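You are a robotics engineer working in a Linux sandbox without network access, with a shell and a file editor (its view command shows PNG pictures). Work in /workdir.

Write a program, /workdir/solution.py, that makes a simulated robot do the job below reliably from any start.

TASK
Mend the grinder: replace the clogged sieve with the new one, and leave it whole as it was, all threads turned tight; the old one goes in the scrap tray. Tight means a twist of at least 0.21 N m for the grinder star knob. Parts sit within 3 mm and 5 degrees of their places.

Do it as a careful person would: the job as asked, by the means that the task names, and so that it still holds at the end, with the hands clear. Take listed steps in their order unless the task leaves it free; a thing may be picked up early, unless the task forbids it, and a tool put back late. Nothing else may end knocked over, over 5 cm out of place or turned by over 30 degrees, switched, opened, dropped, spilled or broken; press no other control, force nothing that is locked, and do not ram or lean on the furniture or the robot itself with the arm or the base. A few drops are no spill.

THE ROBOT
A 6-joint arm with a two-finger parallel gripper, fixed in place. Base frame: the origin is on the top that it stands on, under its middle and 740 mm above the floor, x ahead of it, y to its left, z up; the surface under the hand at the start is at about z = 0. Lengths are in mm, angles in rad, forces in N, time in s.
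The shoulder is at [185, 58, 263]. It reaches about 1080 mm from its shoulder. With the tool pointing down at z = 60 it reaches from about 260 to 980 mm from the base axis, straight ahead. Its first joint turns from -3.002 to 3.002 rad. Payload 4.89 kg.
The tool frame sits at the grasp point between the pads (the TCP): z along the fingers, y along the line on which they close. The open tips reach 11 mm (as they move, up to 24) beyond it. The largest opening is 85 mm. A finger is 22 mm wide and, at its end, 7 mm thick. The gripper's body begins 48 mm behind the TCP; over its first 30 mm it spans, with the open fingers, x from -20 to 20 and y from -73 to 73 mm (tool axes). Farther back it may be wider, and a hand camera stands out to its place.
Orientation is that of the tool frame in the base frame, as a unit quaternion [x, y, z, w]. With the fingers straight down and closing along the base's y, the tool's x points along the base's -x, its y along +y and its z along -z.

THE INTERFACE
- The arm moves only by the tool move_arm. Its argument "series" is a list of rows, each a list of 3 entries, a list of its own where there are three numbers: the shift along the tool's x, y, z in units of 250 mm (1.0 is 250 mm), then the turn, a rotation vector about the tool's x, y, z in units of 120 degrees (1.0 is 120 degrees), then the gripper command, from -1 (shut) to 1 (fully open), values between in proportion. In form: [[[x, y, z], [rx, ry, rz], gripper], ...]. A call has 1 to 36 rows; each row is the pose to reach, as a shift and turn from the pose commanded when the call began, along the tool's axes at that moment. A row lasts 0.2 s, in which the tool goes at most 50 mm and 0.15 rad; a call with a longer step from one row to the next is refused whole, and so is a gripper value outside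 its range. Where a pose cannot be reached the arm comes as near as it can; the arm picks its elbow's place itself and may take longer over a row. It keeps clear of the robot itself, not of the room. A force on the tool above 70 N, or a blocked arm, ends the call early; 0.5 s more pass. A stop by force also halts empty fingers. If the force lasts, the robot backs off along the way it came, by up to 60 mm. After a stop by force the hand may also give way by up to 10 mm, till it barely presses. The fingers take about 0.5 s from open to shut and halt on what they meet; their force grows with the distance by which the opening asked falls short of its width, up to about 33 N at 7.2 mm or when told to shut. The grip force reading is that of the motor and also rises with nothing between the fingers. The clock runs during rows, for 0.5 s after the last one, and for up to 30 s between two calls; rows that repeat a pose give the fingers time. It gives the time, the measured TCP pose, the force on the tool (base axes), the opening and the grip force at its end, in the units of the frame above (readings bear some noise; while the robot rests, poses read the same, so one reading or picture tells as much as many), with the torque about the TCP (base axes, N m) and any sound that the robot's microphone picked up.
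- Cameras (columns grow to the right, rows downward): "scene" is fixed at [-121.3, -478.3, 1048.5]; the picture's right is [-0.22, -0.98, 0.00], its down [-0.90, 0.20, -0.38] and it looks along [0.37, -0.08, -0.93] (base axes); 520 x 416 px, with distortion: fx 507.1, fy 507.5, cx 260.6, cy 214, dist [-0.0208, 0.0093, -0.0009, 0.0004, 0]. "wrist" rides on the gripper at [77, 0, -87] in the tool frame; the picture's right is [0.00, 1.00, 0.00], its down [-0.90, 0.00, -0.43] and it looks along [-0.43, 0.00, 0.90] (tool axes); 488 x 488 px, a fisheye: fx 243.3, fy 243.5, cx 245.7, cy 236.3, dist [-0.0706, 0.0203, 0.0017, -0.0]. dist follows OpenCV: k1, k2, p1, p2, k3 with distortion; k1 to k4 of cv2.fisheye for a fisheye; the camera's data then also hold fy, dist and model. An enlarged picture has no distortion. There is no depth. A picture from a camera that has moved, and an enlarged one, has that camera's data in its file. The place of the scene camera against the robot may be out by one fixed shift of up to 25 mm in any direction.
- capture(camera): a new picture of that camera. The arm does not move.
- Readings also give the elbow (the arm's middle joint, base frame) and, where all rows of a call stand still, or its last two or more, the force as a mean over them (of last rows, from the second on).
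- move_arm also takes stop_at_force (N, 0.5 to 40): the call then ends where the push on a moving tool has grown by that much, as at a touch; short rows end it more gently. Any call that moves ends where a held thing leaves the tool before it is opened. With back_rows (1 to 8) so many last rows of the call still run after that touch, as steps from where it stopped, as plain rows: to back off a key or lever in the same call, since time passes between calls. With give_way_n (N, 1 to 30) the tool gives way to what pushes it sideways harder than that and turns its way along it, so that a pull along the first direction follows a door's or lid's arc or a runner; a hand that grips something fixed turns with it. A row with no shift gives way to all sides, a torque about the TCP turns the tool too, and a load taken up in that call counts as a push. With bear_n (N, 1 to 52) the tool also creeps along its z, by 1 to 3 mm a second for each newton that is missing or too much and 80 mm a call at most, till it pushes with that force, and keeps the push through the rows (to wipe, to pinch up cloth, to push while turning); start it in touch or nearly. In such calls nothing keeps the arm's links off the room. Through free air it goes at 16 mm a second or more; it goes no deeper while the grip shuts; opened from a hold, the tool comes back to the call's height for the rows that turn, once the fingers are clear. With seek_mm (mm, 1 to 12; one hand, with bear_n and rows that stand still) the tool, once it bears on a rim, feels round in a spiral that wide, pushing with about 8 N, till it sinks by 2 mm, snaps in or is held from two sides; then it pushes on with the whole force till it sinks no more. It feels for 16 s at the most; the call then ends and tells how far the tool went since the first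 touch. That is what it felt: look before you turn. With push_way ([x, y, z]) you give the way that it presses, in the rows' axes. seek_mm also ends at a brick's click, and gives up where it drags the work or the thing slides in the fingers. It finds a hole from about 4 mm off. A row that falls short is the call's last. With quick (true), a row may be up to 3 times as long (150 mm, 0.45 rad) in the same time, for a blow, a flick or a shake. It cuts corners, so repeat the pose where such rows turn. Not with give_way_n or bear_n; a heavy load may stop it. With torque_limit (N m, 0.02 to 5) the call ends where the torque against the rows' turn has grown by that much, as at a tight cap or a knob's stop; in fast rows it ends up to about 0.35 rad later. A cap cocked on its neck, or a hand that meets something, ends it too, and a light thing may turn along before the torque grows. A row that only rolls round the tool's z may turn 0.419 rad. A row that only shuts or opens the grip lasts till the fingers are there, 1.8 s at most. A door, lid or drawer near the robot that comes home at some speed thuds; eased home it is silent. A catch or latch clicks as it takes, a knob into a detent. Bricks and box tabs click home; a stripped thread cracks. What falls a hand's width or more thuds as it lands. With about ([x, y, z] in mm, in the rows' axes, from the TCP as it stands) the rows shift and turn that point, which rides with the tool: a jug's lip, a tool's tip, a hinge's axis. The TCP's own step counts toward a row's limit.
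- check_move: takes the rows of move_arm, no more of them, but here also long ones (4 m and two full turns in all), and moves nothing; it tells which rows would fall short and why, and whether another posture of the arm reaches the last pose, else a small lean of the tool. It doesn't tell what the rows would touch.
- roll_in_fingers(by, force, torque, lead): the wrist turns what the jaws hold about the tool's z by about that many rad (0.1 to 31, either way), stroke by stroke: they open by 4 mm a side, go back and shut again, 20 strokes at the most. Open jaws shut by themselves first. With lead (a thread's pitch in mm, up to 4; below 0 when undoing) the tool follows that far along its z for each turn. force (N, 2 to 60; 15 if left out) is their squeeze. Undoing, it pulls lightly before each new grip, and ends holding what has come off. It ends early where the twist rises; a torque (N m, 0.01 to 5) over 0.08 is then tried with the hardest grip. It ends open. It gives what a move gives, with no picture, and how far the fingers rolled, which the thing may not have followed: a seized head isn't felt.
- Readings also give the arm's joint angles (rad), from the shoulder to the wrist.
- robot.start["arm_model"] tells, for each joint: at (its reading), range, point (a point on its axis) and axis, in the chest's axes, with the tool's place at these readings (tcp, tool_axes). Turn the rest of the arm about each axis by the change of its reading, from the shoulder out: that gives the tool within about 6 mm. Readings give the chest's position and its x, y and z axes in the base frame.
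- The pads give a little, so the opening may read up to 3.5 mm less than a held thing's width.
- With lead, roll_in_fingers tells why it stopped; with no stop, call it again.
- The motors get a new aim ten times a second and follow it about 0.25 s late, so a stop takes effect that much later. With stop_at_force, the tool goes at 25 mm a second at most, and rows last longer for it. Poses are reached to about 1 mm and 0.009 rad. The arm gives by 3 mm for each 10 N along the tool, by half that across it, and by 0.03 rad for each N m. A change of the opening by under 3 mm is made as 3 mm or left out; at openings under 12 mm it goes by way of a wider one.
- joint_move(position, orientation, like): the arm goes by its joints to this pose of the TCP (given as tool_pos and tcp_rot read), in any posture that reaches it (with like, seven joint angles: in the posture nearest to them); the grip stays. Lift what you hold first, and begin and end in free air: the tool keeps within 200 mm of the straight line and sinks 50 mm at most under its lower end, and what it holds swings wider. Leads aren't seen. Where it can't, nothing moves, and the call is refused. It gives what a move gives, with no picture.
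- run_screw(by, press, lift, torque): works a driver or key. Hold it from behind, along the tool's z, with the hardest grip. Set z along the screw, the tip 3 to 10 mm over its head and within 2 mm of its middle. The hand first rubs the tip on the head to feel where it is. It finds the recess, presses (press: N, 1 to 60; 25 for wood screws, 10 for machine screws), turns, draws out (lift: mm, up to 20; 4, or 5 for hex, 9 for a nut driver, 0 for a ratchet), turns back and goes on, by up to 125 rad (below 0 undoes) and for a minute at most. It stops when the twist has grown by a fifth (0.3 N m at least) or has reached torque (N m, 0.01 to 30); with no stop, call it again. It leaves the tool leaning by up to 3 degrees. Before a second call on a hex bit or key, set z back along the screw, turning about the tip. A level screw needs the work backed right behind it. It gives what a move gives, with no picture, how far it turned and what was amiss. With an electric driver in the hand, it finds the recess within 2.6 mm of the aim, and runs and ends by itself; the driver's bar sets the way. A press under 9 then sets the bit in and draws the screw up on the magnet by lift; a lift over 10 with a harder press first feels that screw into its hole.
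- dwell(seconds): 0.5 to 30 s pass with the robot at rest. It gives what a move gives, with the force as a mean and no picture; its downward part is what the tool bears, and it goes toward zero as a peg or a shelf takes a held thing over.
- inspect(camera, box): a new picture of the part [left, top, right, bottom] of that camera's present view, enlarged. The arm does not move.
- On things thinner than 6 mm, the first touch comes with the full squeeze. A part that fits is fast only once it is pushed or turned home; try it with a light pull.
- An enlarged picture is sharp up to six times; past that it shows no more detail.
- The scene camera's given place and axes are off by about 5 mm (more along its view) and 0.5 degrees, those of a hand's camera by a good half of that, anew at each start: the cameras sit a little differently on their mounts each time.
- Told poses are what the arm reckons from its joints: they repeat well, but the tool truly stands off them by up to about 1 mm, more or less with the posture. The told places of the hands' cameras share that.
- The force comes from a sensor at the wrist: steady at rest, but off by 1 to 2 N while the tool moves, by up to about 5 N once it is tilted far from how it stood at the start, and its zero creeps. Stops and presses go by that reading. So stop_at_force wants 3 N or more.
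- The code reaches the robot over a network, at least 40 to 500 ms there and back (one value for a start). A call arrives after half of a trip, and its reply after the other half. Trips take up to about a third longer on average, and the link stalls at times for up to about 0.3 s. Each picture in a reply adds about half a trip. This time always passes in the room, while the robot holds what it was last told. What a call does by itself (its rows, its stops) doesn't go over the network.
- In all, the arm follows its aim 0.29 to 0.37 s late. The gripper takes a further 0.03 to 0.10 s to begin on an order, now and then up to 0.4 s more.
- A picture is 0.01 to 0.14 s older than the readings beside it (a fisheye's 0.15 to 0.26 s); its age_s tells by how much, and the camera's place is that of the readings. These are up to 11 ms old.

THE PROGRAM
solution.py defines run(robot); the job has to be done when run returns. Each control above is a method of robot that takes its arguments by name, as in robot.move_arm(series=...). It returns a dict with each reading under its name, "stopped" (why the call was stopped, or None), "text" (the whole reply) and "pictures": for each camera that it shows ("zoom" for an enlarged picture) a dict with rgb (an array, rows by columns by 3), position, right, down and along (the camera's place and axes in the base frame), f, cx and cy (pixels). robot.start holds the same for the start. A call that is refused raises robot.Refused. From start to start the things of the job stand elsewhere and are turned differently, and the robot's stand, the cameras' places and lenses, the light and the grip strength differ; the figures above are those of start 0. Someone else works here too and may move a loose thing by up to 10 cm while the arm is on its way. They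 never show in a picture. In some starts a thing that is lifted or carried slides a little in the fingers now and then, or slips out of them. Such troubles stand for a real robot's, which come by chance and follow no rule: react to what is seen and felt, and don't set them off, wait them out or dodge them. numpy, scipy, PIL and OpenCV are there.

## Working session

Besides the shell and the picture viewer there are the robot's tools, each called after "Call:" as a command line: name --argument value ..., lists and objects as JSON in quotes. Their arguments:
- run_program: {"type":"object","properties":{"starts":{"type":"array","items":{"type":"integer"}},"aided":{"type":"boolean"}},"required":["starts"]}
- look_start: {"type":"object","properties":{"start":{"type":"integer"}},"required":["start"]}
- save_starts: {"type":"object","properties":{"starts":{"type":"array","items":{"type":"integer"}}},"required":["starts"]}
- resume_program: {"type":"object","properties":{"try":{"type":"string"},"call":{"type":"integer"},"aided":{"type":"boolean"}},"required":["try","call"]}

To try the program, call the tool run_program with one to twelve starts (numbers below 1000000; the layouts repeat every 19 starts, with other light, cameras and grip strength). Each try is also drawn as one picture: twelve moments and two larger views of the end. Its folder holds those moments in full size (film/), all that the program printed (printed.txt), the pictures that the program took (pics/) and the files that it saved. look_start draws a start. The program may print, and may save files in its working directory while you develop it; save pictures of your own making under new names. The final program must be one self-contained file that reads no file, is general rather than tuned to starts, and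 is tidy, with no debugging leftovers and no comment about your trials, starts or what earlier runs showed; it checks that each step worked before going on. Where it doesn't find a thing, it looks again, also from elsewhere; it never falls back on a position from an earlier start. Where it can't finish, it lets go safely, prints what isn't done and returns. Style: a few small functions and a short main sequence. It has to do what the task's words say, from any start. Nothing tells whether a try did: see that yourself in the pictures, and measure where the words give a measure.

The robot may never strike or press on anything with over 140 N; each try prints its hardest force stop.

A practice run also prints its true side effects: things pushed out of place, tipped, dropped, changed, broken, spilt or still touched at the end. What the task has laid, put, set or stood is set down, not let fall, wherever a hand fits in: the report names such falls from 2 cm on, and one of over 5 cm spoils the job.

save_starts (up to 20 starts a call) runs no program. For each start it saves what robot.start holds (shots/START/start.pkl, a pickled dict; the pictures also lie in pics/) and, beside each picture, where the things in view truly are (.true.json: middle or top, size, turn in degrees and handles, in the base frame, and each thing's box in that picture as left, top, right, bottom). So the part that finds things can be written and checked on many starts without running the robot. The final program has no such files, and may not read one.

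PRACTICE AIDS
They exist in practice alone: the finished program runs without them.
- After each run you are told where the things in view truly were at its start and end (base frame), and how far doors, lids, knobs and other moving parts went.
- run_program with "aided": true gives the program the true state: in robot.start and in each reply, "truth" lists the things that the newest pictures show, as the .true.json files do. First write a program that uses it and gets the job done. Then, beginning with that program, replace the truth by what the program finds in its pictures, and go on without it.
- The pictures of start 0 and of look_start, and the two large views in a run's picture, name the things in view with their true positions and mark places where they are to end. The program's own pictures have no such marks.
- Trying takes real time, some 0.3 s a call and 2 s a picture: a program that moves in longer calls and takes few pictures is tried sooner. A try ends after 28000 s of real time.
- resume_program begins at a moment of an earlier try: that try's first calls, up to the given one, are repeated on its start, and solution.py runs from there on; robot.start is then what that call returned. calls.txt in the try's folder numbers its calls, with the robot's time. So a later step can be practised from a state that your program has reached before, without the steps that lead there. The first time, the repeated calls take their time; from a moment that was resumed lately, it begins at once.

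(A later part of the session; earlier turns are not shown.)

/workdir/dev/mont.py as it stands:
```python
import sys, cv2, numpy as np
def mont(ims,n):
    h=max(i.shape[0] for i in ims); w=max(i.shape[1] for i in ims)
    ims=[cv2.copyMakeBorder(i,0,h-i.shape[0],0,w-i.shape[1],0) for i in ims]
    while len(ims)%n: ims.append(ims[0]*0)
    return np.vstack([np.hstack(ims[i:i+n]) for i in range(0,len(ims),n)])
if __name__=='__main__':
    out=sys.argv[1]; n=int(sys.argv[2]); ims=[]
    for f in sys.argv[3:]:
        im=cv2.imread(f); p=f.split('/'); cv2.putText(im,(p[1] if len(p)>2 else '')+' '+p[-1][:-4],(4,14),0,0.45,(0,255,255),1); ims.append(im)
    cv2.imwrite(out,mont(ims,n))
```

View /workdir/dev/a.png

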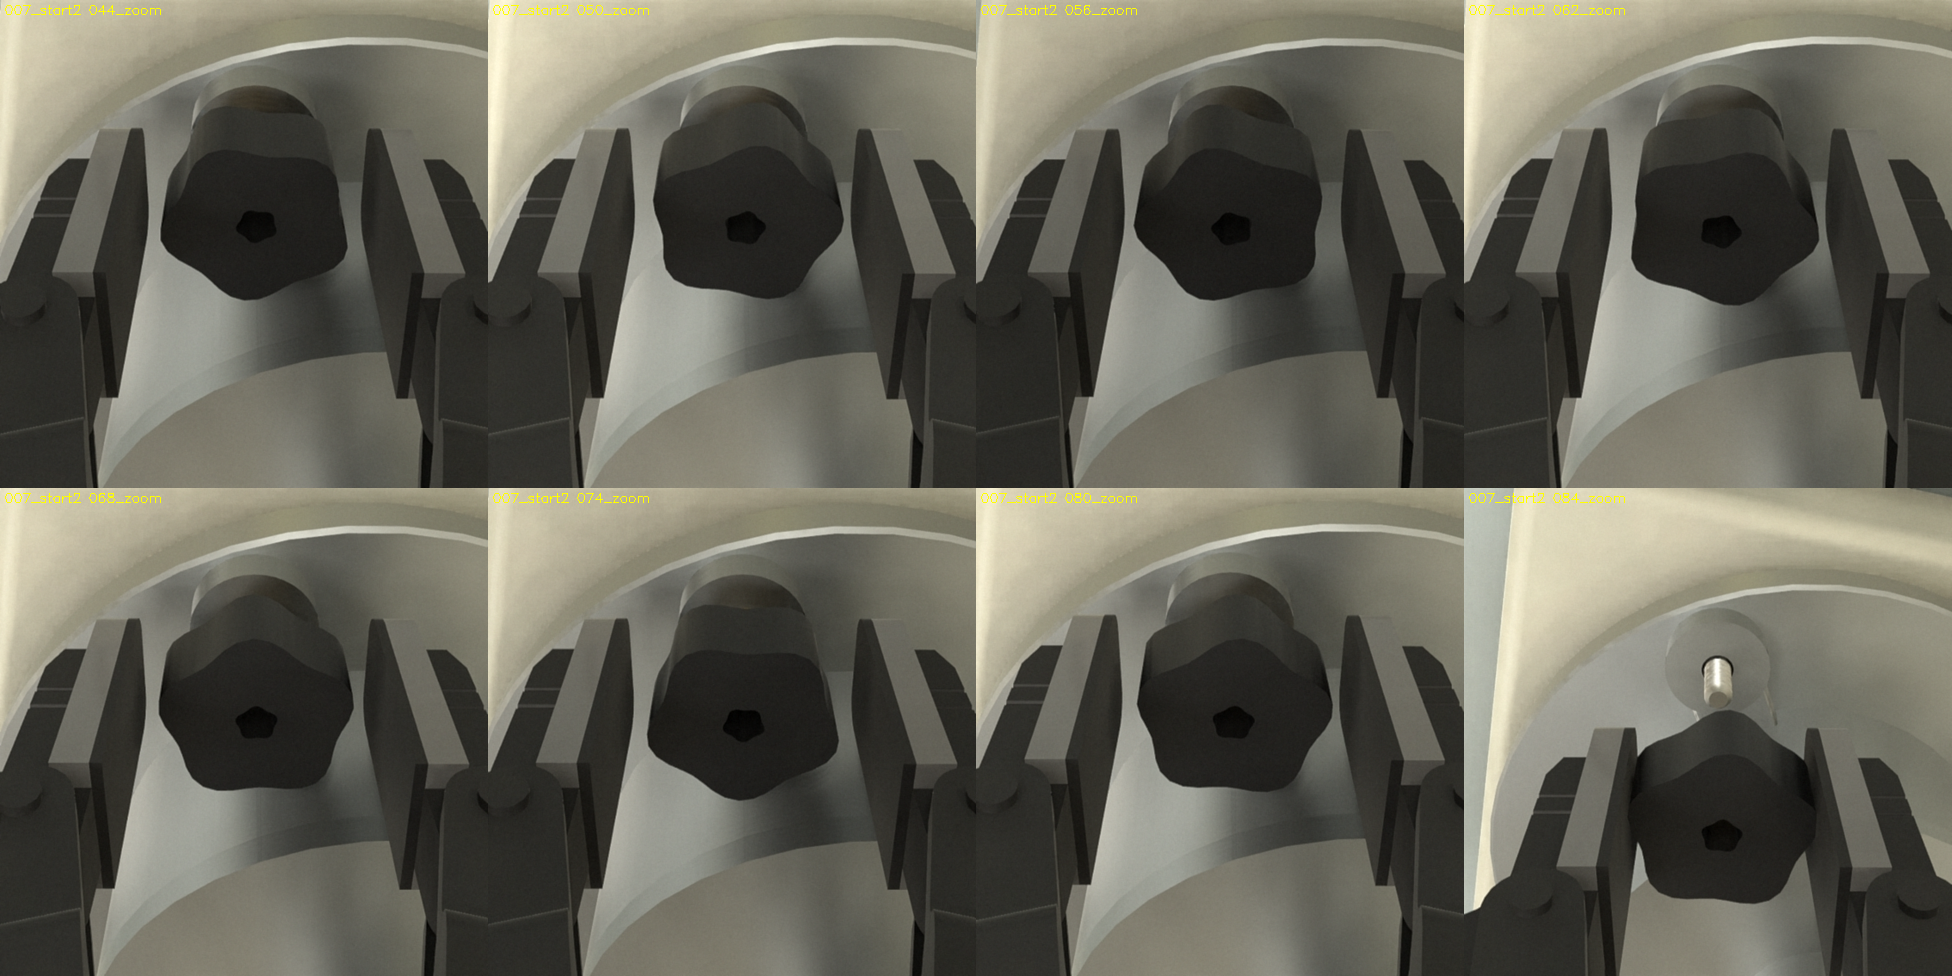

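```bash
cd /workdir; cat > dev/lib1.py <<'E'
import numpy as np, cv2, time, pickle, os
from scipy.spatial.transform import Rotation as Rot
UP=np.array([0,0,1.])
def wrap(a): return (a+np.pi)%(2*np.pi)-np.pi
def unit(a): return np.array([np.cos(a),np.sin(a),0.])
def down(yaw, tilt=0.0):
    c,s=np.cos(yaw),np.sin(yaw)
    return np.array([[c,s,0],[s,-c,0],[0,0,-1.]])@Rot.from_rotvec([0,tilt,0]).as_matrix()
def axes(c): return np.array([c['right'],c['down'],c['along']],float)
def project(c,P):
    q=(np.asarray(P,float)-np.array(c['position']))@axes(c).T
    x,y=q[...,0]/q[...,2],q[...,1]/q[...,2]
    m=c.get('model')
    if m=='fisheye':
        rr=np.hypot(q[...,0],q[...,1])+1e-9; th=np.arctan2(rr,q[...,2]); k=c['dist']
        d=th*(1+k[0]*th**2+k[1]*th**4+k[2]*th**6+k[3]*th**8); x,y=q[...,0]/rr*d,q[...,1]/rr*d
    elif m=='radial':
        k1,k2,p1,p2,k3=c['dist']; r2=x*x+y*y; s=1+k1*r2+k2*r2**2+k3*r2**3
        x,y=x*s+2*p1*x*y+p2*(r2+2*x*x),y*s+p1*(r2+2*y*y)+2*p2*x*y
    return np.stack([c['f']*x+c['cx'],c.get('fy',c['f'])*y+c['cy']],-1)
def arm_az(p): return np.arctan2(p[1],p[0])-np.arcsin(min(1,127/np.hypot(p[0],p[1])))
def wrist(p,R): return wrap(arm_az(p)+np.pi-np.arctan2(R[1,0],R[0,0]))
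class Arm:
    def __init__(s,robot):
        s.robot=robot; s.take(robot.start); s.sync(); s.w=robot.start['gripper_width']
        if robot.start['grasp_force']>5: s.w=0
        s.cam=robot.capture(camera='wrist')['pictures']['wrist']; s.c0=(s.p,s.R); s.n=0
    def take(s,r):
        s.r=r; s.p=np.array(r['tool_pos'],float); s.R=Rot.from_quat(r['tcp_rot']).as_matrix()
        if r['stopped']: s.sync()
        return r
    def sync(s): s.ap,s.aR=s.p.copy(),s.R.copy()
    def log(s,tag):
        r=s.r
        print(tag,'t',r['clock'],'p',r['tool_pos'],'e',np.round(s.p-s.ap,1),np.round(np.degrees(Rot.from_matrix(s.R@s.aR.T).as_rotvec()),1),'yaw %.1f'%np.degrees(np.arctan2(s.R[1,0],s.R[0,0])),'F',r['ft_force'],'T',r['torque'][2],'w',r['gripper_width'],r['stopped'] or '', r.get('sound',''))
    def send(s,way,**kw):
        for i in range(0,len(way),36):
            part=way[i:i+36]
            rows=[[list(s.aR.T@(p-s.ap)/250),list(Rot.from_matrix(s.aR.T@R).as_rotvec()/np.radians(120)),w/42.5-1] for p,R,w in part]
            s.ap,s.aR,s.w=part[-1]
            if s.take(s.robot.move_arm(series=rows,**kw))['stopped']: break
        return s.r
    def go(s,p=None,R=None,w=None,step=45,hold=0,**kw):
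        p=s.ap if p is None else np.array(p,float); R=s.aR if R is None else R; w=s.w if w is None else w
        y0=np.arctan2(s.aR[1,0],s.aR[0,0])
        turn=wrap(arm_az(p)-arm_az(s.ap))-(wrist(p,R)-wrist(s.ap,s.aR))
        Z=lambda a:Rot.from_rotvec([0,0,a]).as_matrix()
        rest=Rot.from_matrix((Z(turn)@s.aR).T@R).as_rotvec()
        n=max(1,int(np.ceil(max(np.linalg.norm(p-s.ap)/step,(abs(turn)+np.linalg.norm(rest))/0.14))))
        way=[(s.ap+(p-s.ap)*f,Z(turn*f)@s.aR@Rot.from_rotvec(rest*f).as_matrix(),w) for f in np.arange(1,n+1)/n]
        return s.send(way+way[-1:]*hold,**kw)
    def hop(s,p,R,z,w=None):
        s.go([*s.ap[:2],max(z,s.ap[2])]); s.go([*p[:2],max(z,p[2])],R,w); s.go(p,R)
    def zoom(s,P,rad,tag=''):
        c=dict(s.cam); T=s.R@s.c0[1].T; c['position']=s.p+T@(np.array(c['position'])-s.c0[0])
        for k in('right','down','along'): c[k]=T@np.array(c[k])
        u=project(c,P); h=rad*c['f']/np.linalg.norm(np.array(P)-c['position'])
        box=np.clip([u[0]-h,u[1]-h,u[0]+h,u[1]+h],0,488)
        r=s.robot.inspect(camera='wrist',box=[int(round(b)) for b in box]); s.keep(r,tag); return r['pictures']['zoom']
    def shot(s,tag=''):
        r=s.robot.capture(camera='wrist'); s.keep(r,tag); return r['pictures']['wrist']
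    def keep(s,r,tag):
        s.n+=1; pickle.dump(r,open('v%03d_%s.pkl'%(s.n,tag),'wb'))
E
cat > dev/t1.py <<'E'
def strokes(a,k,y0,y1,n,dz=0):
    way=[]
    for i in range(n):
        q=k+UP*dz*i; m=(y0+y1)/2
        way+=[(q,down(y0),0),(q,down(m),0),(q,down(y1),0),(q,down(y1),0),(q,down(y1),37),(q,down(m),37),(q,down(y0),37)]
        if len(way)>29 or i==n-1: a.send(way); way=[]
def run(robot):
    a=Arm(robot)
    c=np.array([610,153.,0])
    a.go([500,153,380],down(np.pi))
    for y in (180,90,270,20):
        a.go(c+[0,0,230],down(np.radians(y))); a.log('view'); a.zoom(c+[0,0,110],100,'whole')
    park=[c+[-80,-200,0],c+[-10,-200,0],c+[60,-200,0]]
    for y0,pk in zip(np.radians([210,90,330]),park):
        k=c+70*unit(y0); h=np.radians(23); hi=h if y0<5 else np.radians(21)
        a.hop(k+[0,0,160],down(y0-h),200,w=37); a.log('above'); a.zoom(k+[0,0,111],40,'knob')
        a.go(k+[0,0,124],stop_at_force=8); a.log('down')
        strokes(a,k+[0,0,124],y0-h,y0+hi,48,0.0); a.log('strokes')
        for i in range(10):
            a.go(w=0); a.go(k+[0,0,127]); a.log('pull')
            if a.r['ft_force'][2]>-2: break
            a.go(k+[0,0,124]); a.go(w=37); strokes(a,k+[0,0,124],y0-h,y0+hi,1)
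        a.go(k+[0,0,155]); a.log('lift'); a.zoom(k+[0,0,120],45,'heldknob')
        a.hop(pk+[0,0,45],down(np.radians(240)),200); a.go(pk+[0,0,15],stop_at_force=4); a.log('set')
        a.go(w=45); a.go(pk+[0,0,80]); a.zoom(pk+[0,0,21],40,'parkedknob')
    a.hop(c+[0,0,230],down(np.radians(210)),230,w=70); a.zoom(c+[0,0,110],100,'noknobs')
    a.go(c+[0,0,172],stop_at_force=8); a.log('cover'); a.go(w=0); a.log('grip'); a.shot('heldcover')
    a.go(c+[0,0,200],stop_at_force=20); a.log('lift'); a.shot('heldcover'); a.zoom(c+[0,0,120],100,'heldcover')
    a.go(c+[0,0,250]); a.log('lift'); a.shot('heldcover')
    pk=c+[-230,-160,0]
    a.hop(pk+[0,0,105],a.aR,250); a.go(pk+[0,0,70],stop_at_force=6); a.log('set'); a.go(w=75); a.go(pk+[0,0,160]); a.zoom(pk+[0,0,40],100,'parkedcover')
    a.hop(c+[0,0,200],down(np.radians(210)),220,w=50); a.zoom(c+[0,0,110],100,'throat'); a.zoom(c+[0,0,120],45,'throat')
    a.go(c+[0,-190,260],down(-np.pi/2)); a.go(c+[0,-140,150],down(-np.pi/2,-0.95)); a.zoom(c+[0,0,110],45,'side')
    a.go(c+[0,-190,260],down(-np.pi/2))
    a.hop(c+[0,0,200],down(np.radians(210)),220,w=50)
    print([t for t in robot.capture(camera='wrist')['truth']])
E
cat dev/lib1.py dev/t1.py > solution.py
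```

```text
(no output)
```

Call:
run_program --starts '[2]' --aided true

```text
start 2: the program crashed; ended at 0 s after 2 calls; force stops 0; side effects: none; picture: runs/008_start2/film.png
truly, at the start (base frame, mm): new sieve middle [481.0, 88.0, 17.0], turned -158.0 degrees; feed throat middle [610.0, 153.0, 124.0], turned 0.0 degrees; grinder cover middle [610.0, 168.0, 128.0], turned 0.0 degrees; grinder star knob middle [610.0, 223.0, 101.0], turned 0.0 degrees; grinder star knob middle [549.0, 118.0, 101.0], turned 0.0 degrees; grinder star knob middle [671.0, 118.0, 101.0], turned 0.0 degrees; scrap tray top [870.0, 148.0, 4.0], turned 0.0 degrees; leaflet middle [353.0, 369.0, 133.0], turned -1.0 degrees
truly, at the end (base frame, mm): new sieve middle [481.0, 88.0, 17.0], turned -158.0 degrees; feed throat middle [610.0, 153.0, 124.0], turned 0.0 degrees; grinder cover middle [610.0, 168.0, 128.0], turned 0.0 degrees; grinder star knob middle [610.0, 223.0, 101.0], turned 0.0 degrees; grinder star knob middle [549.0, 118.0, 101.0], turned 0.0 degrees; grinder star knob middle [671.0, 118.0, 101.0], turned 0.0 degrees; scrap tray top [870.0, 148.0, 4.0], turned 0.0 degrees; leaflet middle [353.0, 369.0, 133.0], turned -1.0 degrees
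Traceback (most recent call last):
  File "solution.py", line 73, in run
    a.go([500,153,380],down(np.pi))
    ~~~~^^^^^^^^^^^^^^^^^^^^^^^^^^^
  File "solution.py", line 51, in go
    return s.send(way+way[-1:]*hold,**kw)
           ~~~~~~^^^^^^^^^^^^^^^^^^^^^^^^
  File "solution.py", line 41, in send
    if s.take(s.robot.move_arm(series=rows,**kw))['stopped']: break
              ~~~~~~~~~~~~~~~~^^^^^^^^^^^^^^^^^^
Refused: 1.0047058823529413 is not a number from -1 to 1
```

```bash
cd /workdir; d=$(ls -d runs/* | tail -1); cat $d/printed.txt | head -50; tail -1 $d/calls.txt; python3 dev/mont.py dev/a.png 4 $(ls $d/pics/*.png | tail -n 12 | head -n 11)
```

```text
Traceback (most recent call last):
  File "solution.py", line 73, in run
    a.go([500,153,380],down(np.pi))
    ~~~~^^^^^^^^^^^^^^^^^^^^^^^^^^^
  File "solution.py", line 51, in go
    return s.send(way+way[-1:]*hold,**kw)
           ~~~~~~^^^^^^^^^^^^^^^^^^^^^^^^
  File "solution.py", line 41, in send
    if s.take(s.robot.move_arm(series=rows,**kw))['stopped']: break
              ~~~~~~~~~~~~~~~~^^^^^^^^^^^^^^^^^^
Refused: 1.0047058823529413 is not a number from -1 to 1
1 0.1 s capture
```

View /workdir/dev/a.png

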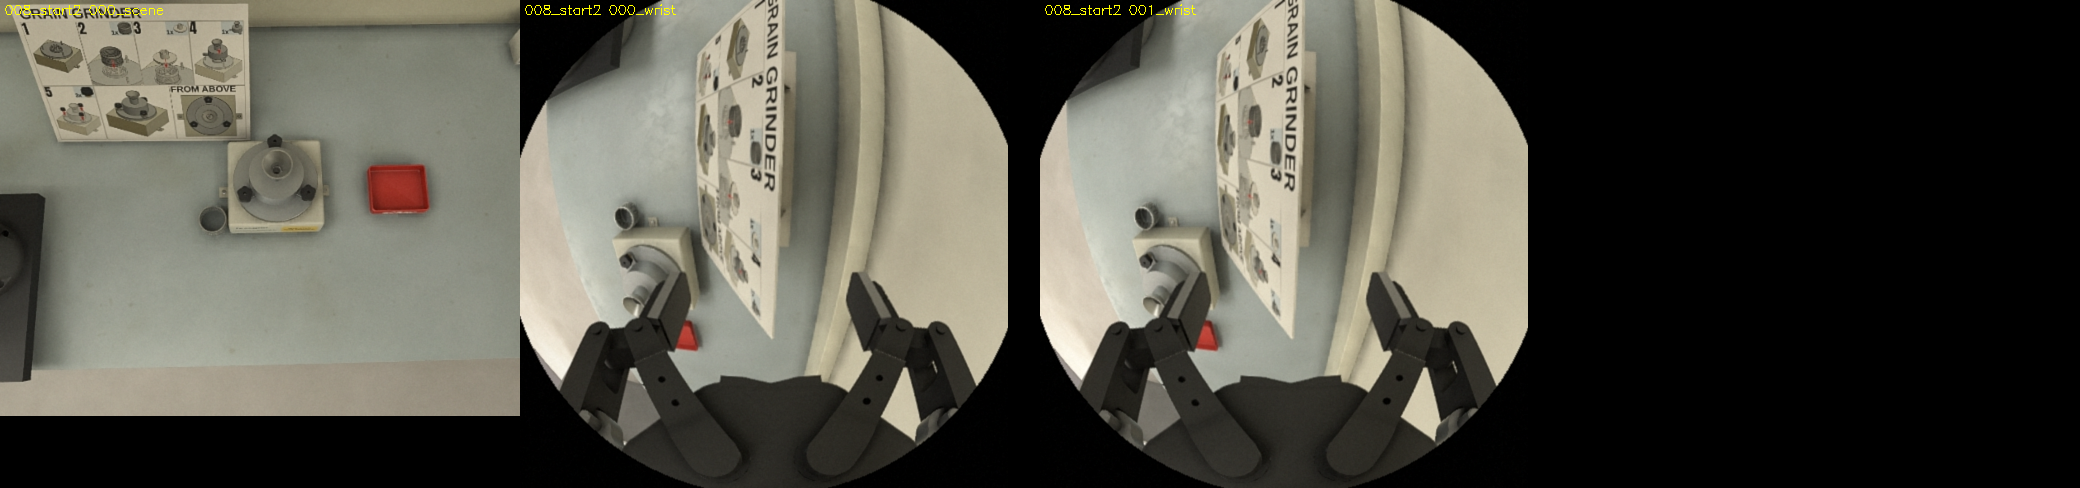

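```bash
cd /workdir; sed -i 's|,w/42.5-1\] for|,min(1,w/42.5-1)] for|' dev/lib1.py; sed -i 's/down(y0-h),200,w=37/down(y0-h),230,w=37/; s/down(np.radians(240)),200)/down(np.radians(240)),230)/' dev/t1.py; cat dev/lib1.py dev/t1.py > solution.py
```

```text
(no output)
```

Call:
run_program --starts '[2]' --aided true

```text
start 2: the program ran to its end; ended at 504 s after 150 calls; force stops 0; side effects: none; picture: runs/009_start2/film.png
truly, at the start (base frame, mm): new sieve middle [481.0, 88.0, 17.0], turned -158.0 degrees; feed throat middle [610.0, 153.0, 124.0], turned 0.0 degrees; grinder cover middle [610.0, 168.0, 128.0], turned 0.0 degrees; grinder star knob middle [610.0, 223.0, 101.0], turned 0.0 degrees; grinder star knob middle [549.0, 118.0, 101.0], turned 0.0 degrees; grinder star knob middle [671.0, 118.0, 101.0], turned 0.0 degrees; scrap tray top [870.0, 148.0, 4.0], turned 0.0 degrees; leaflet middle [353.0, 369.0, 133.0], turned -1.0 degrees
truly, at the end (base frame, mm): new sieve middle [481.0, 88.0, 17.0], turned -158.0 degrees; feed throat middle [610.0, 153.0, 124.0], turned 0.0 degrees; grinder cover middle [379.0, 8.0, 46.0], turned 0.0 degrees; grinder star knob middle [600.0, -46.0, 11.0], turned -163.0 degrees; grinder star knob middle [530.0, -47.0, 11.0], turned 66.0 degrees; grinder star knob middle [670.0, -48.0, 11.0], turned -41.0 degrees; clogged sieve middle [610.0, 153.0, 99.0], turned 0.0 degrees; scrap tray top [870.0, 148.0, 4.0], turned 0.0 degrees; scrap tray middle [870.0, 148.0, 14.0], turned 0.0 degrees; leaflet middle [353.0, 369.0, 133.0], turned -1.0 degrees
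.3] [0.2 0.3 0.2] yaw -52.8 F [0.3, -0.7, 0.0] T -0.01 w 30.4  
lift t 452.8 p [670.7, 118.0, 154.9] e [ 0.1  0.  -0.1] [0.2 0.3 0.2] yaw -52.8 F [0.1, -0.3, -0.6] T 0.0 w 30.4  
set t 460.4 p [670.3, -47.1, 28.0] e [0. 0. 0.] [0. 0. 0.] yaw -119.7 F [1.1, -0.2, 1.9] T 0.0 w 30.4 stopped in row 1: the force on the tool changed by as much as was asked; the commanded pose now lies on the row's line, as far along as the tool got 
cover t 472.6 p [610.3, 153.9, 171.9] e [ 0.3  0.9 -0.1] [-0.  -0.   0.1] yaw -149.9 F [0.2, 0.1, 0.3] T 0.02 w 70.0  
grip t 474.4 p [610.4, 153.7, 172.2] e [0.4 0.7 0.2] [-0.1 -0.1  0.1] yaw -149.9 F [-1.2, -1.7, 5.2] T 0.16 w 55.5  
lift t 476.5 p [610.2, 154.0, 199.2] e [ 0.2  1.  -0.8] [-0.  -0.   0.1] yaw -149.9 F [0.2, -0.1, -3.7] T 0.0 w 55.5  
lift t 478.2 p [610.4, 153.7, 249.4] e [ 0.4  0.7 -0.6] [-0.1 -0.   0.1] yaw -149.9 F [0.8, -0.6, -3.5] T -0.02 w 55.5  
set t 485.0 p [379.9, -6.6, 89.6] e [0. 0. 0.] [0. 0. 0.] yaw -149.9 F [1.0, -0.6, -2.4] T 0.03 w 55.5 stopped in row 1: the force on the tool changed by as much as was asked; the commanded pose now lies on the row's line, as far along as the tool got 
[{'name': 'new sieve', 'centre': [481.0, 88.0, 17.0], 'size': [58.0, 57.0, 34.0], 'yaw': -158.0, 'tilt': 0, 'foot_top_z': [0.0, 34.0]}, {'name': 'feed throat', 'centre': [610.0, 153.0, 124.0], 'size': [58.0, 58.0, 28.0], 'yaw': 0.0, 'tilt': 0, 'foot_top_z': [110.0, 138.0]}, {'name': 'grinder cover', 'centre': [379.0, 8.0, 46.0], 'size': [144.0, 134.0, 93.0], 'yaw': 0.0, 'tilt': 0, 'foot_top_z': [0.0, 93.0]}, {'name': 'grinder star knob', 'centre': [600.0, -46.0, 11.0], 'size': [31.0, 29.0, 21.0], 'yaw': -163.0, 'tilt': 0, 'foot_top_z': [0.0, 21.0]}, {'name': 'grinder star knob', 'centre': [530.0, -47.0, 11.0], 'size': [31.0, 29.0, 21.0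], 'yaw': 66.0, 'tilt': 0, 'foot_top_z': [0.0, 21.0]}, {'name': 'grinder star knob', 'centre': [670.0, -48.0, 11.0], 'size': [31.0, 29.0, 21.0], 'yaw': -41.0, 'tilt': 0, 'foot_top_z': [0.0, 21.0]}, {'name': 'clogged sieve', 'centre': [610.0, 153.0, 99.0], 'size': [58.0, 57.0, 34.0], 'yaw': 0.0, 'tilt': 0, 'foot_top_z': [82.0, 116.0]}, {'name': 'scrap tray', 'top': [870.0, 148.0, 4.0], 'size': [104.0, 84.0], 'yaw': 0.0}, {'name': 'scrap tray', 'centre': [870.0, 148.0, 14.0], 'size': [120.0, 100.0, 28.0], 'yaw': 0.0, 'tilt': 0, 'foot_top_z': [0.0, 28.0]}, {'name': 'leaflet', 'centre': [353.0, 369.0, 133.0], 'size': [420.0, 193.0, 265.0], 'yaw': -1.0, 'tilt': 0, 'foot_top_z': [0.0, 265.0]}]
```

```bash
cd /workdir; d=$(ls -d runs/* | tail -1); cat $d/printed.txt | head -50; tail -1 $d/calls.txt; python3 dev/mont.py dev/a.png 4 $(ls $d/pics/*.png | tail -n 12 | head -n 11)
```

```text
view t 4.3 p [609.6, 153.1, 229.6] e [-0.4  0.1 -0.4] [0.  0.2 0. ] yaw 180.0 F [0.0, 0.1, 1.0] T 0.0 w 85.2  
view t 7.7 p [609.7, 153.1, 229.6] e [-0.3  0.1 -0.4] [ 0.   0.2 -0.2] yaw 89.8 F [0.6, 0.1, 1.2] T 0.0 w 85.2  
view t 13.4 p [609.6, 153.4, 229.8] e [-0.4  0.4 -0.2] [0.1 0.1 0.2] yaw -89.8 F [0.3, -0.4, -0.1] T -0.01 w 85.2  
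view t 20.8 p [609.6, 152.6, 229.8] e [-0.4 -0.4 -0.2] [0.1 0.1 0. ] yaw 20.0 F [0.3, -0.2, 0.4] T -0.01 w 85.2  
above t 28.2 p [549.3, 118.2, 159.7] e [-0.1  0.2 -0.3] [ 0.2 -0.1 -0.2] yaw -173.2 F [0.3, -0.1, 0.5] T 0.01 w 37.2  
down t 30.7 p [549.0, 118.2, 123.8] e [-0.4  0.2 -0.2] [ 0.2 -0.2 -0.2] yaw -173.2 F [0.7, -0.3, 0.8] T 0.0 w 37.2  
strokes t 140.1 p [549.1, 117.7, 124.3] e [-0.3 -0.3  0.3] [ 0.1  0.  -0.2] yaw -173.2 F [0.9, 0.1, 0.5] T 0.01 w 37.2  
pull t 142.3 p [549.2, 117.8, 124.8] e [-0.2 -0.2 -2.2] [ 0.  -0.1 -0.1] yaw -173.1 F [2.1, 0.0, -8.1] T 0.02 w 29.6  
pull t 149.7 p [549.0, 117.8, 127.3] e [-0.4 -0.2  0.3] [ 0.  -0.1 -0. ] yaw -173.0 F [0.5, 0.0, 0.3] T 0.0 w 30.0  
lift t 150.7 p [548.9, 118.0, 155.0] e [-0.5  0.   0. ] [ 0.1  0.  -0.1] yaw -173.1 F [1.0, 0.7, -0.3] T -0.02 w 30.0  
set t 157.9 p [529.4, -47.2, 28.2] e [0. 0. 0.] [0. 0. 0.] yaw -120.1 F [1.0, -0.2, 1.2] T -0.01 w 30.0 stopped in row 1: the force on the tool changed by as much as was asked; the commanded pose now lies on the row's line, as far along as the tool got 
above t 168.5 p [611.0, 223.5, 159.9] e [ 1.   0.5 -0.1] [ 0.1  0.3 -0.2] yaw 66.8 F [0.4, -0.5, 0.6] T -0.01 w 36.9  
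down t 171.0 p [610.5, 223.4, 123.8] e [ 0.5  0.4 -0.2] [ 0.1  0.3 -0.2] yaw 66.8 F [1.0, -0.3, 0.2] T 0.01 w 36.9  
strokes t 280.7 p [610.1, 223.3, 123.5] e [ 0.1  0.3 -0.5] [ 0.1  0.2 -0. ] yaw 67.0 F [0.1, -0.2, -0.3] T 0.0 w 37.6  
pull t 282.9 p [610.3, 223.2, 123.7] e [ 0.3  0.2 -3.3] [0.1 0.1 0.2] yaw 67.2 F [1.7, -0.3, -8.4] T 0.03 w 30.8  
pull t 289.9 p [610.4, 223.6, 126.7] e [ 0.4  0.6 -0.3] [0.  0.2 0.2] yaw 67.2 F [0.5, -0.2, 0.0] T 0.0 w 30.4  
lift t 290.9 p [610.4, 223.3, 154.8] e [ 0.4  0.3 -0.2] [0.  0.2 0.2] yaw 67.2 F [0.7, 0.1, 0.4] T -0.01 w 30.4  
set t 301.1 p [600.4, -46.3, 27.9] e [0. 0. 0.] [0. 0. 0.] yaw -120.2 F [0.8, -0.1, 1.5] T 0.02 w 30.4 stopped in row 1: the force on the tool changed by as much as was asked; the commanded pose now lies on the row's line, as far along as the tool got 
above t 309.1 p [671.2, 118.0, 159.8] e [ 0.6  0.  -0.2] [-0.1  0.4  0.2] yaw -52.8 F [0.3, 0.0, 0.5] T 0.01 w 36.9  
down t 311.5 p [669.7, 117.8, 123.7] e [-0.9 -0.2 -0.3] [-0.1  0.4  0.2] yaw -52.8 F [0.7, -0.5, 0.8] T 0.01 w 36.9  
strokes t 421.7 p [670.0, 118.0, 124.1] e [-0.6  0.   0.1] [0.3 0.4 0.3] yaw -52.7 F [0.2, -0.4, -0.4] T -0.01 w 37.2  
pull t 423.9 p [670.4, 118.3, 124.3] e [-0.2  0.3 -2.7] [0.1 0.2 0.4] yaw -52.6 F [1.7, -0.4, -5.5] T -0.02 w 30.8  
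pull t 430.8 p [670.4, 118.4, 123.7] e [-0.2  0.4 -3.3] [0.2 0.3 0.1] yaw -52.9 F [3.3, -0.6, -7.1] T 0.03 w 30.8  
pull t 437.8 p [670.5, 118.2, 124.4] e [-0.1  0.2 -2.6] [0.2 0.3 0.2] yaw -52.8 F [2.3, -0.3, -7.2] T 0.0 w 30.0  
pull t 444.8 p [670.7, 118.0, 123.9] e [ 0.1  0.  -3.1] [0.2 0.3 0.3] yaw -52.7 F [1.7, -0.9, -8.1] T -0.05 w 29.6  
pull t 451.8 p [670.7, 117.9, 126.7] e [ 0.1 -0.1 -0.3] [0.2 0.3 0.2] yaw -52.8 F [0.3, -0.7, 0.0] T -0.01 w 30.4  
lift t 452.8 p [670.7, 118.0, 154.9] e [ 0.1  0.  -0.1] [0.2 0.3 0.2] yaw -52.8 F [0.1, -0.3, -0.6] T 0.0 w 30.4  
set t 460.4 p [670.3, -47.1, 28.0] e [0. 0. 0.] [0. 0. 0.] yaw -119.7 F [1.1, -0.2, 1.9] T 0.0 w 30.4 stopped in row 1: the force on the tool changed by as much as was asked; the commanded pose now lies on the row's line, as far along as the tool got 
cover t 472.6 p [610.3, 153.9, 171.9] e [ 0.3  0.9 -0.1] [-0.  -0.   0.1] yaw -149.9 F [0.2, 0.1, 0.3] T 0.02 w 70.0  
grip t 474.4 p [610.4, 153.7, 172.2] e [0.4 0.7 0.2] [-0.1 -0.1  0.1] yaw -149.9 F [-1.2, -1.7, 5.2] T 0.16 w 55.5  
lift t 476.5 p [610.2, 154.0, 199.2] e [ 0.2  1.  -0.8] [-0.  -0.   0.1] yaw -149.9 F [0.2, -0.1, -3.7] T 0.0 w 55.5  
lift t 478.2 p [610.4, 153.7, 249.4] e [ 0.4  0.7 -0.6] [-0.1 -0.   0.1] yaw -149.9 F [0.8, -0.6, -3.5] T -0.02 w 55.5  
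set t 485.0 p [379.9, -6.6, 89.6] e [0. 0. 0.] [0. 0. 0.] yaw -149.9 F [1.0, -0.6, -2.4] T 0.03 w 55.5 stopped in row 1: the force on the tool changed by as much as was asked; the commanded pose now lies on the row's line, as far along as the tool got 
[{'name': 'new sieve', 'centre': [481.0, 88.0, 17.0], 'size': [58.0, 57.0, 34.0], 'yaw': -158.0, 'tilt': 0, 'foot_top_z': [0.0, 34.0]}, {'name': 'feed throat', 'centre': [610.0, 153.0, 124.0], 'size': [58.0, 58.0, 28.0], 'yaw': 0.0, 'tilt': 0, 'foot_top_z': [110.0, 138.0]}, {'name': 'grinder cover', 'centre': [379.0, 8.0, 46.0], 'size': [144.0, 134.0, 93.0], 'yaw': 0.0, 'tilt': 0, 'foot_top_z': [0.0, 93.0]}, {'name': 'grinder star knob', 'centre': [600.0, -46.0, 11.0], 'size': [31.0, 29.0, 21.0], 'yaw': -163.0, 'tilt': 0, 'foot_top_z': [0.0, 21.0]}, {'name': 'grinder star knob', 'centre': [530.0, -47.0, 11.0], 'size': [31.0, 29.0, 21.0], 'yaw': 66.0, 'tilt': 0, 'foot_top_z': [0.0, 21.0]}, {'name': 'grinder star knob', 'centre': [670.0, -48.0, 11.0], 'size': [31.0, 29.0, 21.0], 'yaw': -41.0, 'tilt': 0, 'foot_top_z': [0.0, 21.0]}, {'name': 'clogged sieve', 'centre': [610.0, 153.0, 99.0], 'size': [58.0, 57.0, 34.0], 'yaw': 0.0, 'tilt': 0, 'foot_top_z': [82.0, 116.0]}, {'name': 'scrap tray', 'top': [870.0, 148.0, 4.0], 'size': [104.0, 84.0], 'yaw': 0.0}, {'name': 'scrap tray', 'centre': [870.0, 148.0, 14.0], 'size': [120.0, 100.0, 28.0], 'yaw': 0.0, 'tilt': 0, 'foot_top_z': [0.0, 28.0]}, {'name': 'leaflet', 'centre': [353.0, 369.0, 133.0], 'size': [420.0, 193.0, 265.0], 'yaw': -1.0, 'tilt': 0, 'foot_top_z': [0.0, 265.0]}]
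150 504.1 s capture
```

View /workdir/dev/a.png

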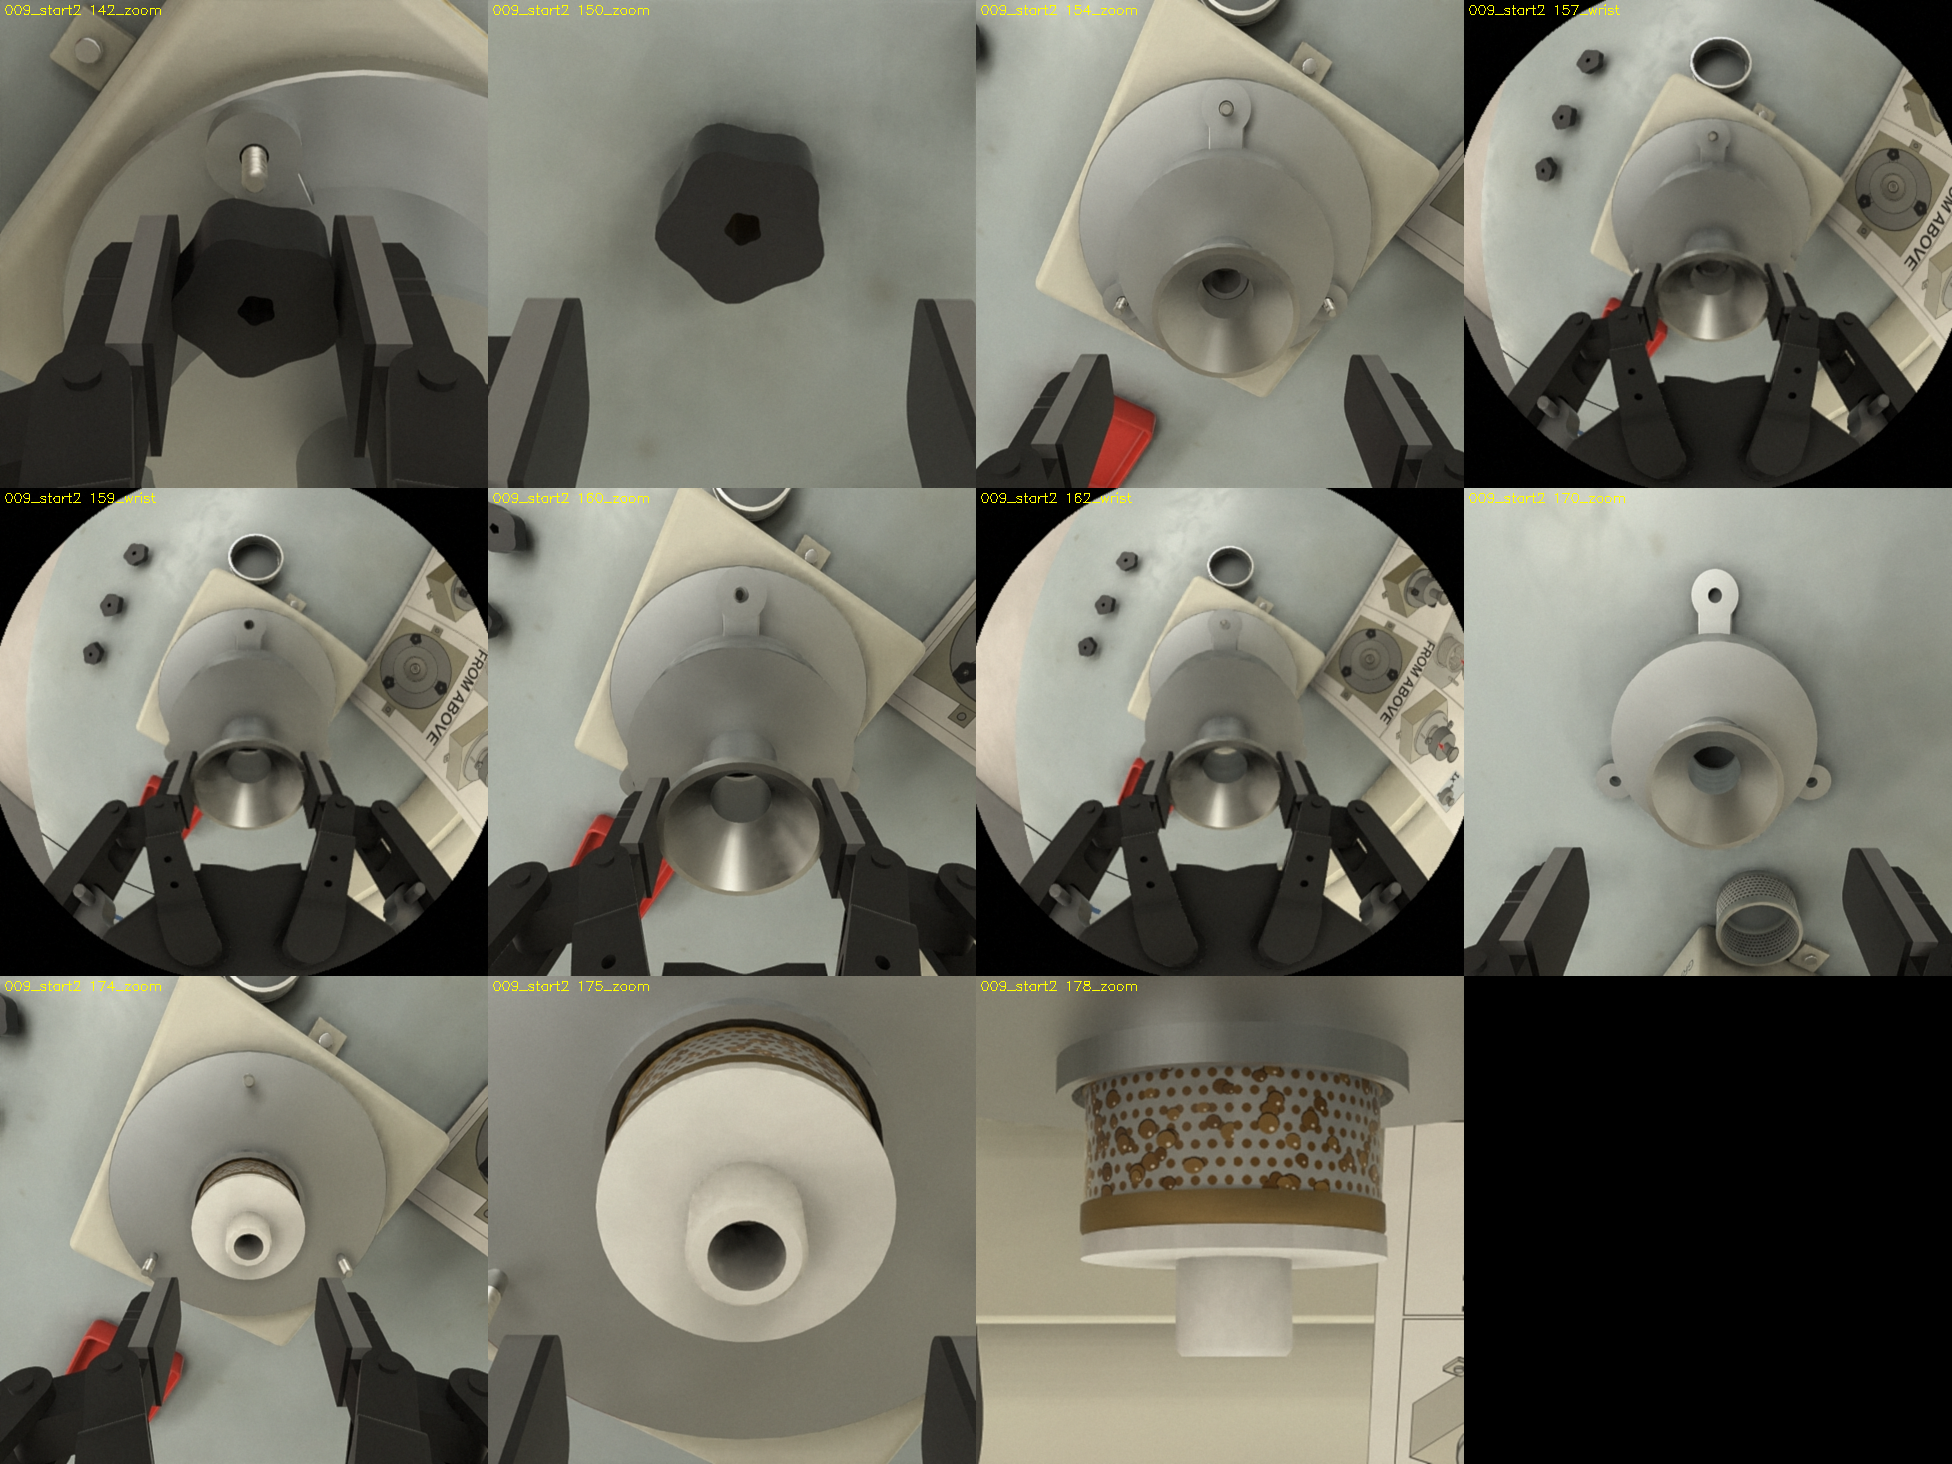

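```bash
cd /workdir; cat > dev/t2.py <<'E'
def strokes(a,k,y0,y1,n,dz=0):
    way=[]
    for i in range(n):
        q=k+UP*dz*i; m=(y0+y1)/2
        way+=[(q,down(y0),0),(q,down(m),0),(q,down(y1),0),(q,down(y1),0),(q,down(y1),37),(q,down(m),37),(q,down(y0),37)]
        if len(way)>29 or i==n-1: a.send(way); way=[]
def run(robot):
    a=Arm(robot)
    c=np.array([610,153.,0]); Y=down(np.radians(210))
    a.go(c+[0,0,147],Y,w=40,stop_at_force=6); a.go(w=0); a.log('throat'); a.go(c+[0,0,185]); a.log('lift'); a.zoom(c+[0,0,140],60,'heldthroat')
    pk=c+[140,-160,0]
    a.hop(pk+[0,0,55],Y,200); a.go(pk+[0,0,25],stop_at_force=4); a.log('set'); a.go(w=45); a.go(pk+[0,0,90]); a.zoom(pk+[0,0,15],50,'parkedthroat')
    a.go(pk+[0,-100,150],down(-np.pi/2));a.go(pk+[0,-10,60],down(-np.pi/2,-0.5)); a.zoom(pk+[0,0,15],50,'side'); a.go(pk+[0,-100,150],down(-np.pi/2))
    a.hop(c+[0,0,170],Y,200,w=75); a.zoom(c+[0,0,100],55,'oldsieve')
    a.go(c+[0,0,119],stop_at_force=6); a.go(w=0); a.log('old'); a.go(c+[0,0,170]); a.log('lift'); a.zoom(c+[0,0,130],65,'heldold')
    t=np.array([870,148,0.]); T=down(np.radians(270))
    a.hop(t+[0,0,75],T,200); a.zoom(t+[0,0,20],90,'tray'); a.go(t+[0,0,30],stop_at_force=4); a.log('set'); a.go(w=70); a.go(t+[0,0,120]); a.zoom(t+[0,0,20],90,'tray')
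    a.hop(c+[0,0,170],Y,200,w=75); a.zoom(c+[0,0,90],55,'seat'); a.zoom(c+[0,0,90],100,'seat')
    a.go(c+[0,-190,260],down(-np.pi/2)); a.go(c+[0,-140,150],down(-np.pi/2,-0.95)); a.zoom(c+[0,0,95],45,'side'); a.zoom(c+[-61,-35,95],20,'side')
    a.go(c+[0,-190,260],down(-np.pi/2))
    s=np.array([481,88,0.])
    a.hop(s+[0,0,100],down(np.pi),200,w=75); a.zoom(s+[0,0,20],55,'newsieve')
    a.go(s+[0,0,37],stop_at_force=6); a.go(w=0); a.log('new'); a.hop(c+[0,0,160],Y,200); a.zoom(c+[0,0,120],65,'heldnew')
    a.go(c+[0,0,135]); a.zoom(c+[0,0,110],55,'heldnew')
    a.go(c+[0,0,112],stop_at_force=5); a.log('insert'); a.go(w=75); a.go(c+[0,0,170]); a.zoom(c+[0,0,100],55,'newin')
    a.hop(pk+[0,0,60],Y,200,w=40); a.go(pk+[0,0,37],stop_at_force=6); a.go(w=0); a.hop(c+[0,0,165],Y,200); a.zoom(c+[0,0,130],55,'heldthroat')
    a.go(c+[0,0,140],stop_at_force=5); a.log('insert'); a.go(w=45); a.go(c+[0,0,200]); a.zoom(c+[0,0,120],55,'throatin')
    pk=c+[-230,-160,0]
    a.hop(pk+[0,0,130],Y,230,w=70); a.go(pk+[0,0,90],stop_at_force=6); a.go(w=0); a.hop(c+[0,0,200],Y,250); a.zoom(c+70*unit(np.radians(210))+[0,0,110],30,'ear')
    a.go(c+[0,0,165],stop_at_force=8); a.log('insert'); a.zoom(c+70*unit(np.radians(210))+[0,0,90],30,'ear'); a.go(w=75); a.go(c+[0,0,230])
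    print([t for t in robot.capture(camera='wrist')['truth']])
E
cat dev/lib1.py dev/t2.py > solution.py
```

```text
(no output)
```

Call:
resume_program --try "009_start2" --call 150 --aided true

```text
start 2: the program ran to its end; ended at 617 s after 85 calls; force stops 0; side effects: none; picture: runs/010_start2/film.png
truly, at the start (base frame, mm): new sieve middle [481.0, 88.0, 17.0], turned -158.0 degrees; feed throat middle [610.0, 153.0, 124.0], turned 0.0 degrees; grinder cover middle [610.0, 168.0, 128.0], turned 0.0 degrees; grinder star knob middle [610.0, 223.0, 101.0], turned 0.0 degrees; grinder star knob middle [549.0, 118.0, 101.0], turned 0.0 degrees; grinder star knob middle [671.0, 118.0, 101.0], turned 0.0 degrees; scrap tray top [870.0, 148.0, 4.0], turned 0.0 degrees; leaflet middle [353.0, 369.0, 133.0], turned -1.0 degrees
truly, at the end (base frame, mm): feed throat middle [610.0, 153.0, 124.0], turned 0.0 degrees; grinder cover middle [610.0, 168.0, 128.0], turned 0.0 degrees; grinder star knob middle [600.0, -46.0, 11.0], turned -163.0 degrees; grinder star knob middle [530.0, -47.0, 11.0], turned 66.0 degrees; grinder star knob middle [670.0, -48.0, 11.0], turned -41.0 degrees; clogged sieve middle [870.0, 147.0, 21.0], turned 60.0 degrees; scrap tray top [871.0, 148.0, 4.0], turned 0.0 degrees; scrap tray middle [871.0, 148.0, 14.0], turned 0.0 degrees; leaflet middle [353.0, 369.0, 133.0], turned -1.0 degrees
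 T -0.01 w 57.2  
set t 545.1 p [870.6, 147.9, 40.7] e [0. 0. 0.] [0. 0. 0.] yaw -90.3 F [0.6, 0.0, 0.7] T 0.01 w 57.2 stopped in row 1: the force on the tool changed by as much as was asked; the commanded pose now lies on the row's line, as far along as the tool got 
new t 571.1 p [481.1, 86.8, 36.5] e [ 0.1 -1.2 -0.5] [ 0.2 -0.2  0. ] yaw 180.0 F [1.0, 0.1, 0.7] T 0.0 w 57.2  
insert t 578.6 p [610.5, 152.0, 118.3] e [0. 0. 0.] [0. 0. 0.] yaw -149.9 F [0.2, -0.1, 0.9] T 0.02 w 57.2 stopped in row 1: the force on the tool changed by as much as was asked; the commanded pose now lies on the row's line, as far along as the tool got 
insert t 594.9 p [609.8, 153.0, 147.0] e [0. 0. 0.] [0. 0. 0.] yaw -149.9 F [1.2, -0.5, 1.2] T 0.02 w 21.6 stopped in row 1: the force on the tool changed by as much as was asked; the commanded pose now lies on the row's line, as far along as the tool got 
insert t 614.0 p [611.0, 153.5, 172.3] e [0. 0. 0.] [0. 0. 0.] yaw -149.9 F [0.9, 0.0, -1.9] T 0.03 w 55.5 stopped in row 1: the force on the tool changed by as much as was asked; the commanded pose now lies on the row's line, as far along as the tool got 
[{'name': 'new sieve', 'centre': [610.0, 153.0, 99.0], 'size': [58.0, 57.0, 34.0], 'yaw': -127.0, 'tilt': 0, 'foot_top_z': [82.0, 116.0]}, {'name': 'feed throat', 'centre': [610.0, 153.0, 124.0], 'size': [58.0, 58.0, 28.0], 'yaw': 0.0, 'tilt': 0, 'foot_top_z': [110.0, 138.0]}, {'name': 'grinder cover', 'centre': [610.0, 168.0, 128.0], 'size': [144.0, 134.0, 93.0], 'yaw': 0.0, 'tilt': 0, 'foot_top_z': [82.0, 175.0]}, {'name': 'grinder star knob', 'centre': [600.0, -46.0, 11.0], 'size': [31.0, 29.0, 21.0], 'yaw': -163.0, 'tilt': 0, 'foot_top_z': [0.0, 21.0]}, {'name': 'grinder star knob', 'centre': [530.0, -47.0, 11.0], 'size': [31.0, 29.0, 21.0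], 'yaw': 66.0, 'tilt': 0, 'foot_top_z': [0.0, 21.0]}, {'name': 'grinder star knob', 'centre': [670.0, -48.0, 11.0], 'size': [31.0, 29.0, 21.0], 'yaw': -41.0, 'tilt': 0, 'foot_top_z': [0.0, 21.0]}, {'name': 'clogged sieve', 'centre': [870.0, 147.0, 21.0], 'size': [58.0, 57.0, 34.0], 'yaw': 60.0, 'tilt': 0, 'foot_top_z': [4.0, 38.0]}, {'name': 'scrap tray', 'top': [871.0, 148.0, 4.0], 'size': [104.0, 84.0], 'yaw': 0.0}, {'name': 'scrap tray', 'centre': [871.0, 148.0, 14.0], 'size': [120.0, 100.0, 28.0], 'yaw': 0.0, 'tilt': 0, 'foot_top_z': [0.0, 28.0]}, {'name': 'leaflet', 'centre': [353.0, 369.0, 133.0], 'size': [420.0, 193.0, 265.0], 'yaw': -1.0, 'tilt': 0, 'foot_top_z': [0.0, 265.0]}]
```

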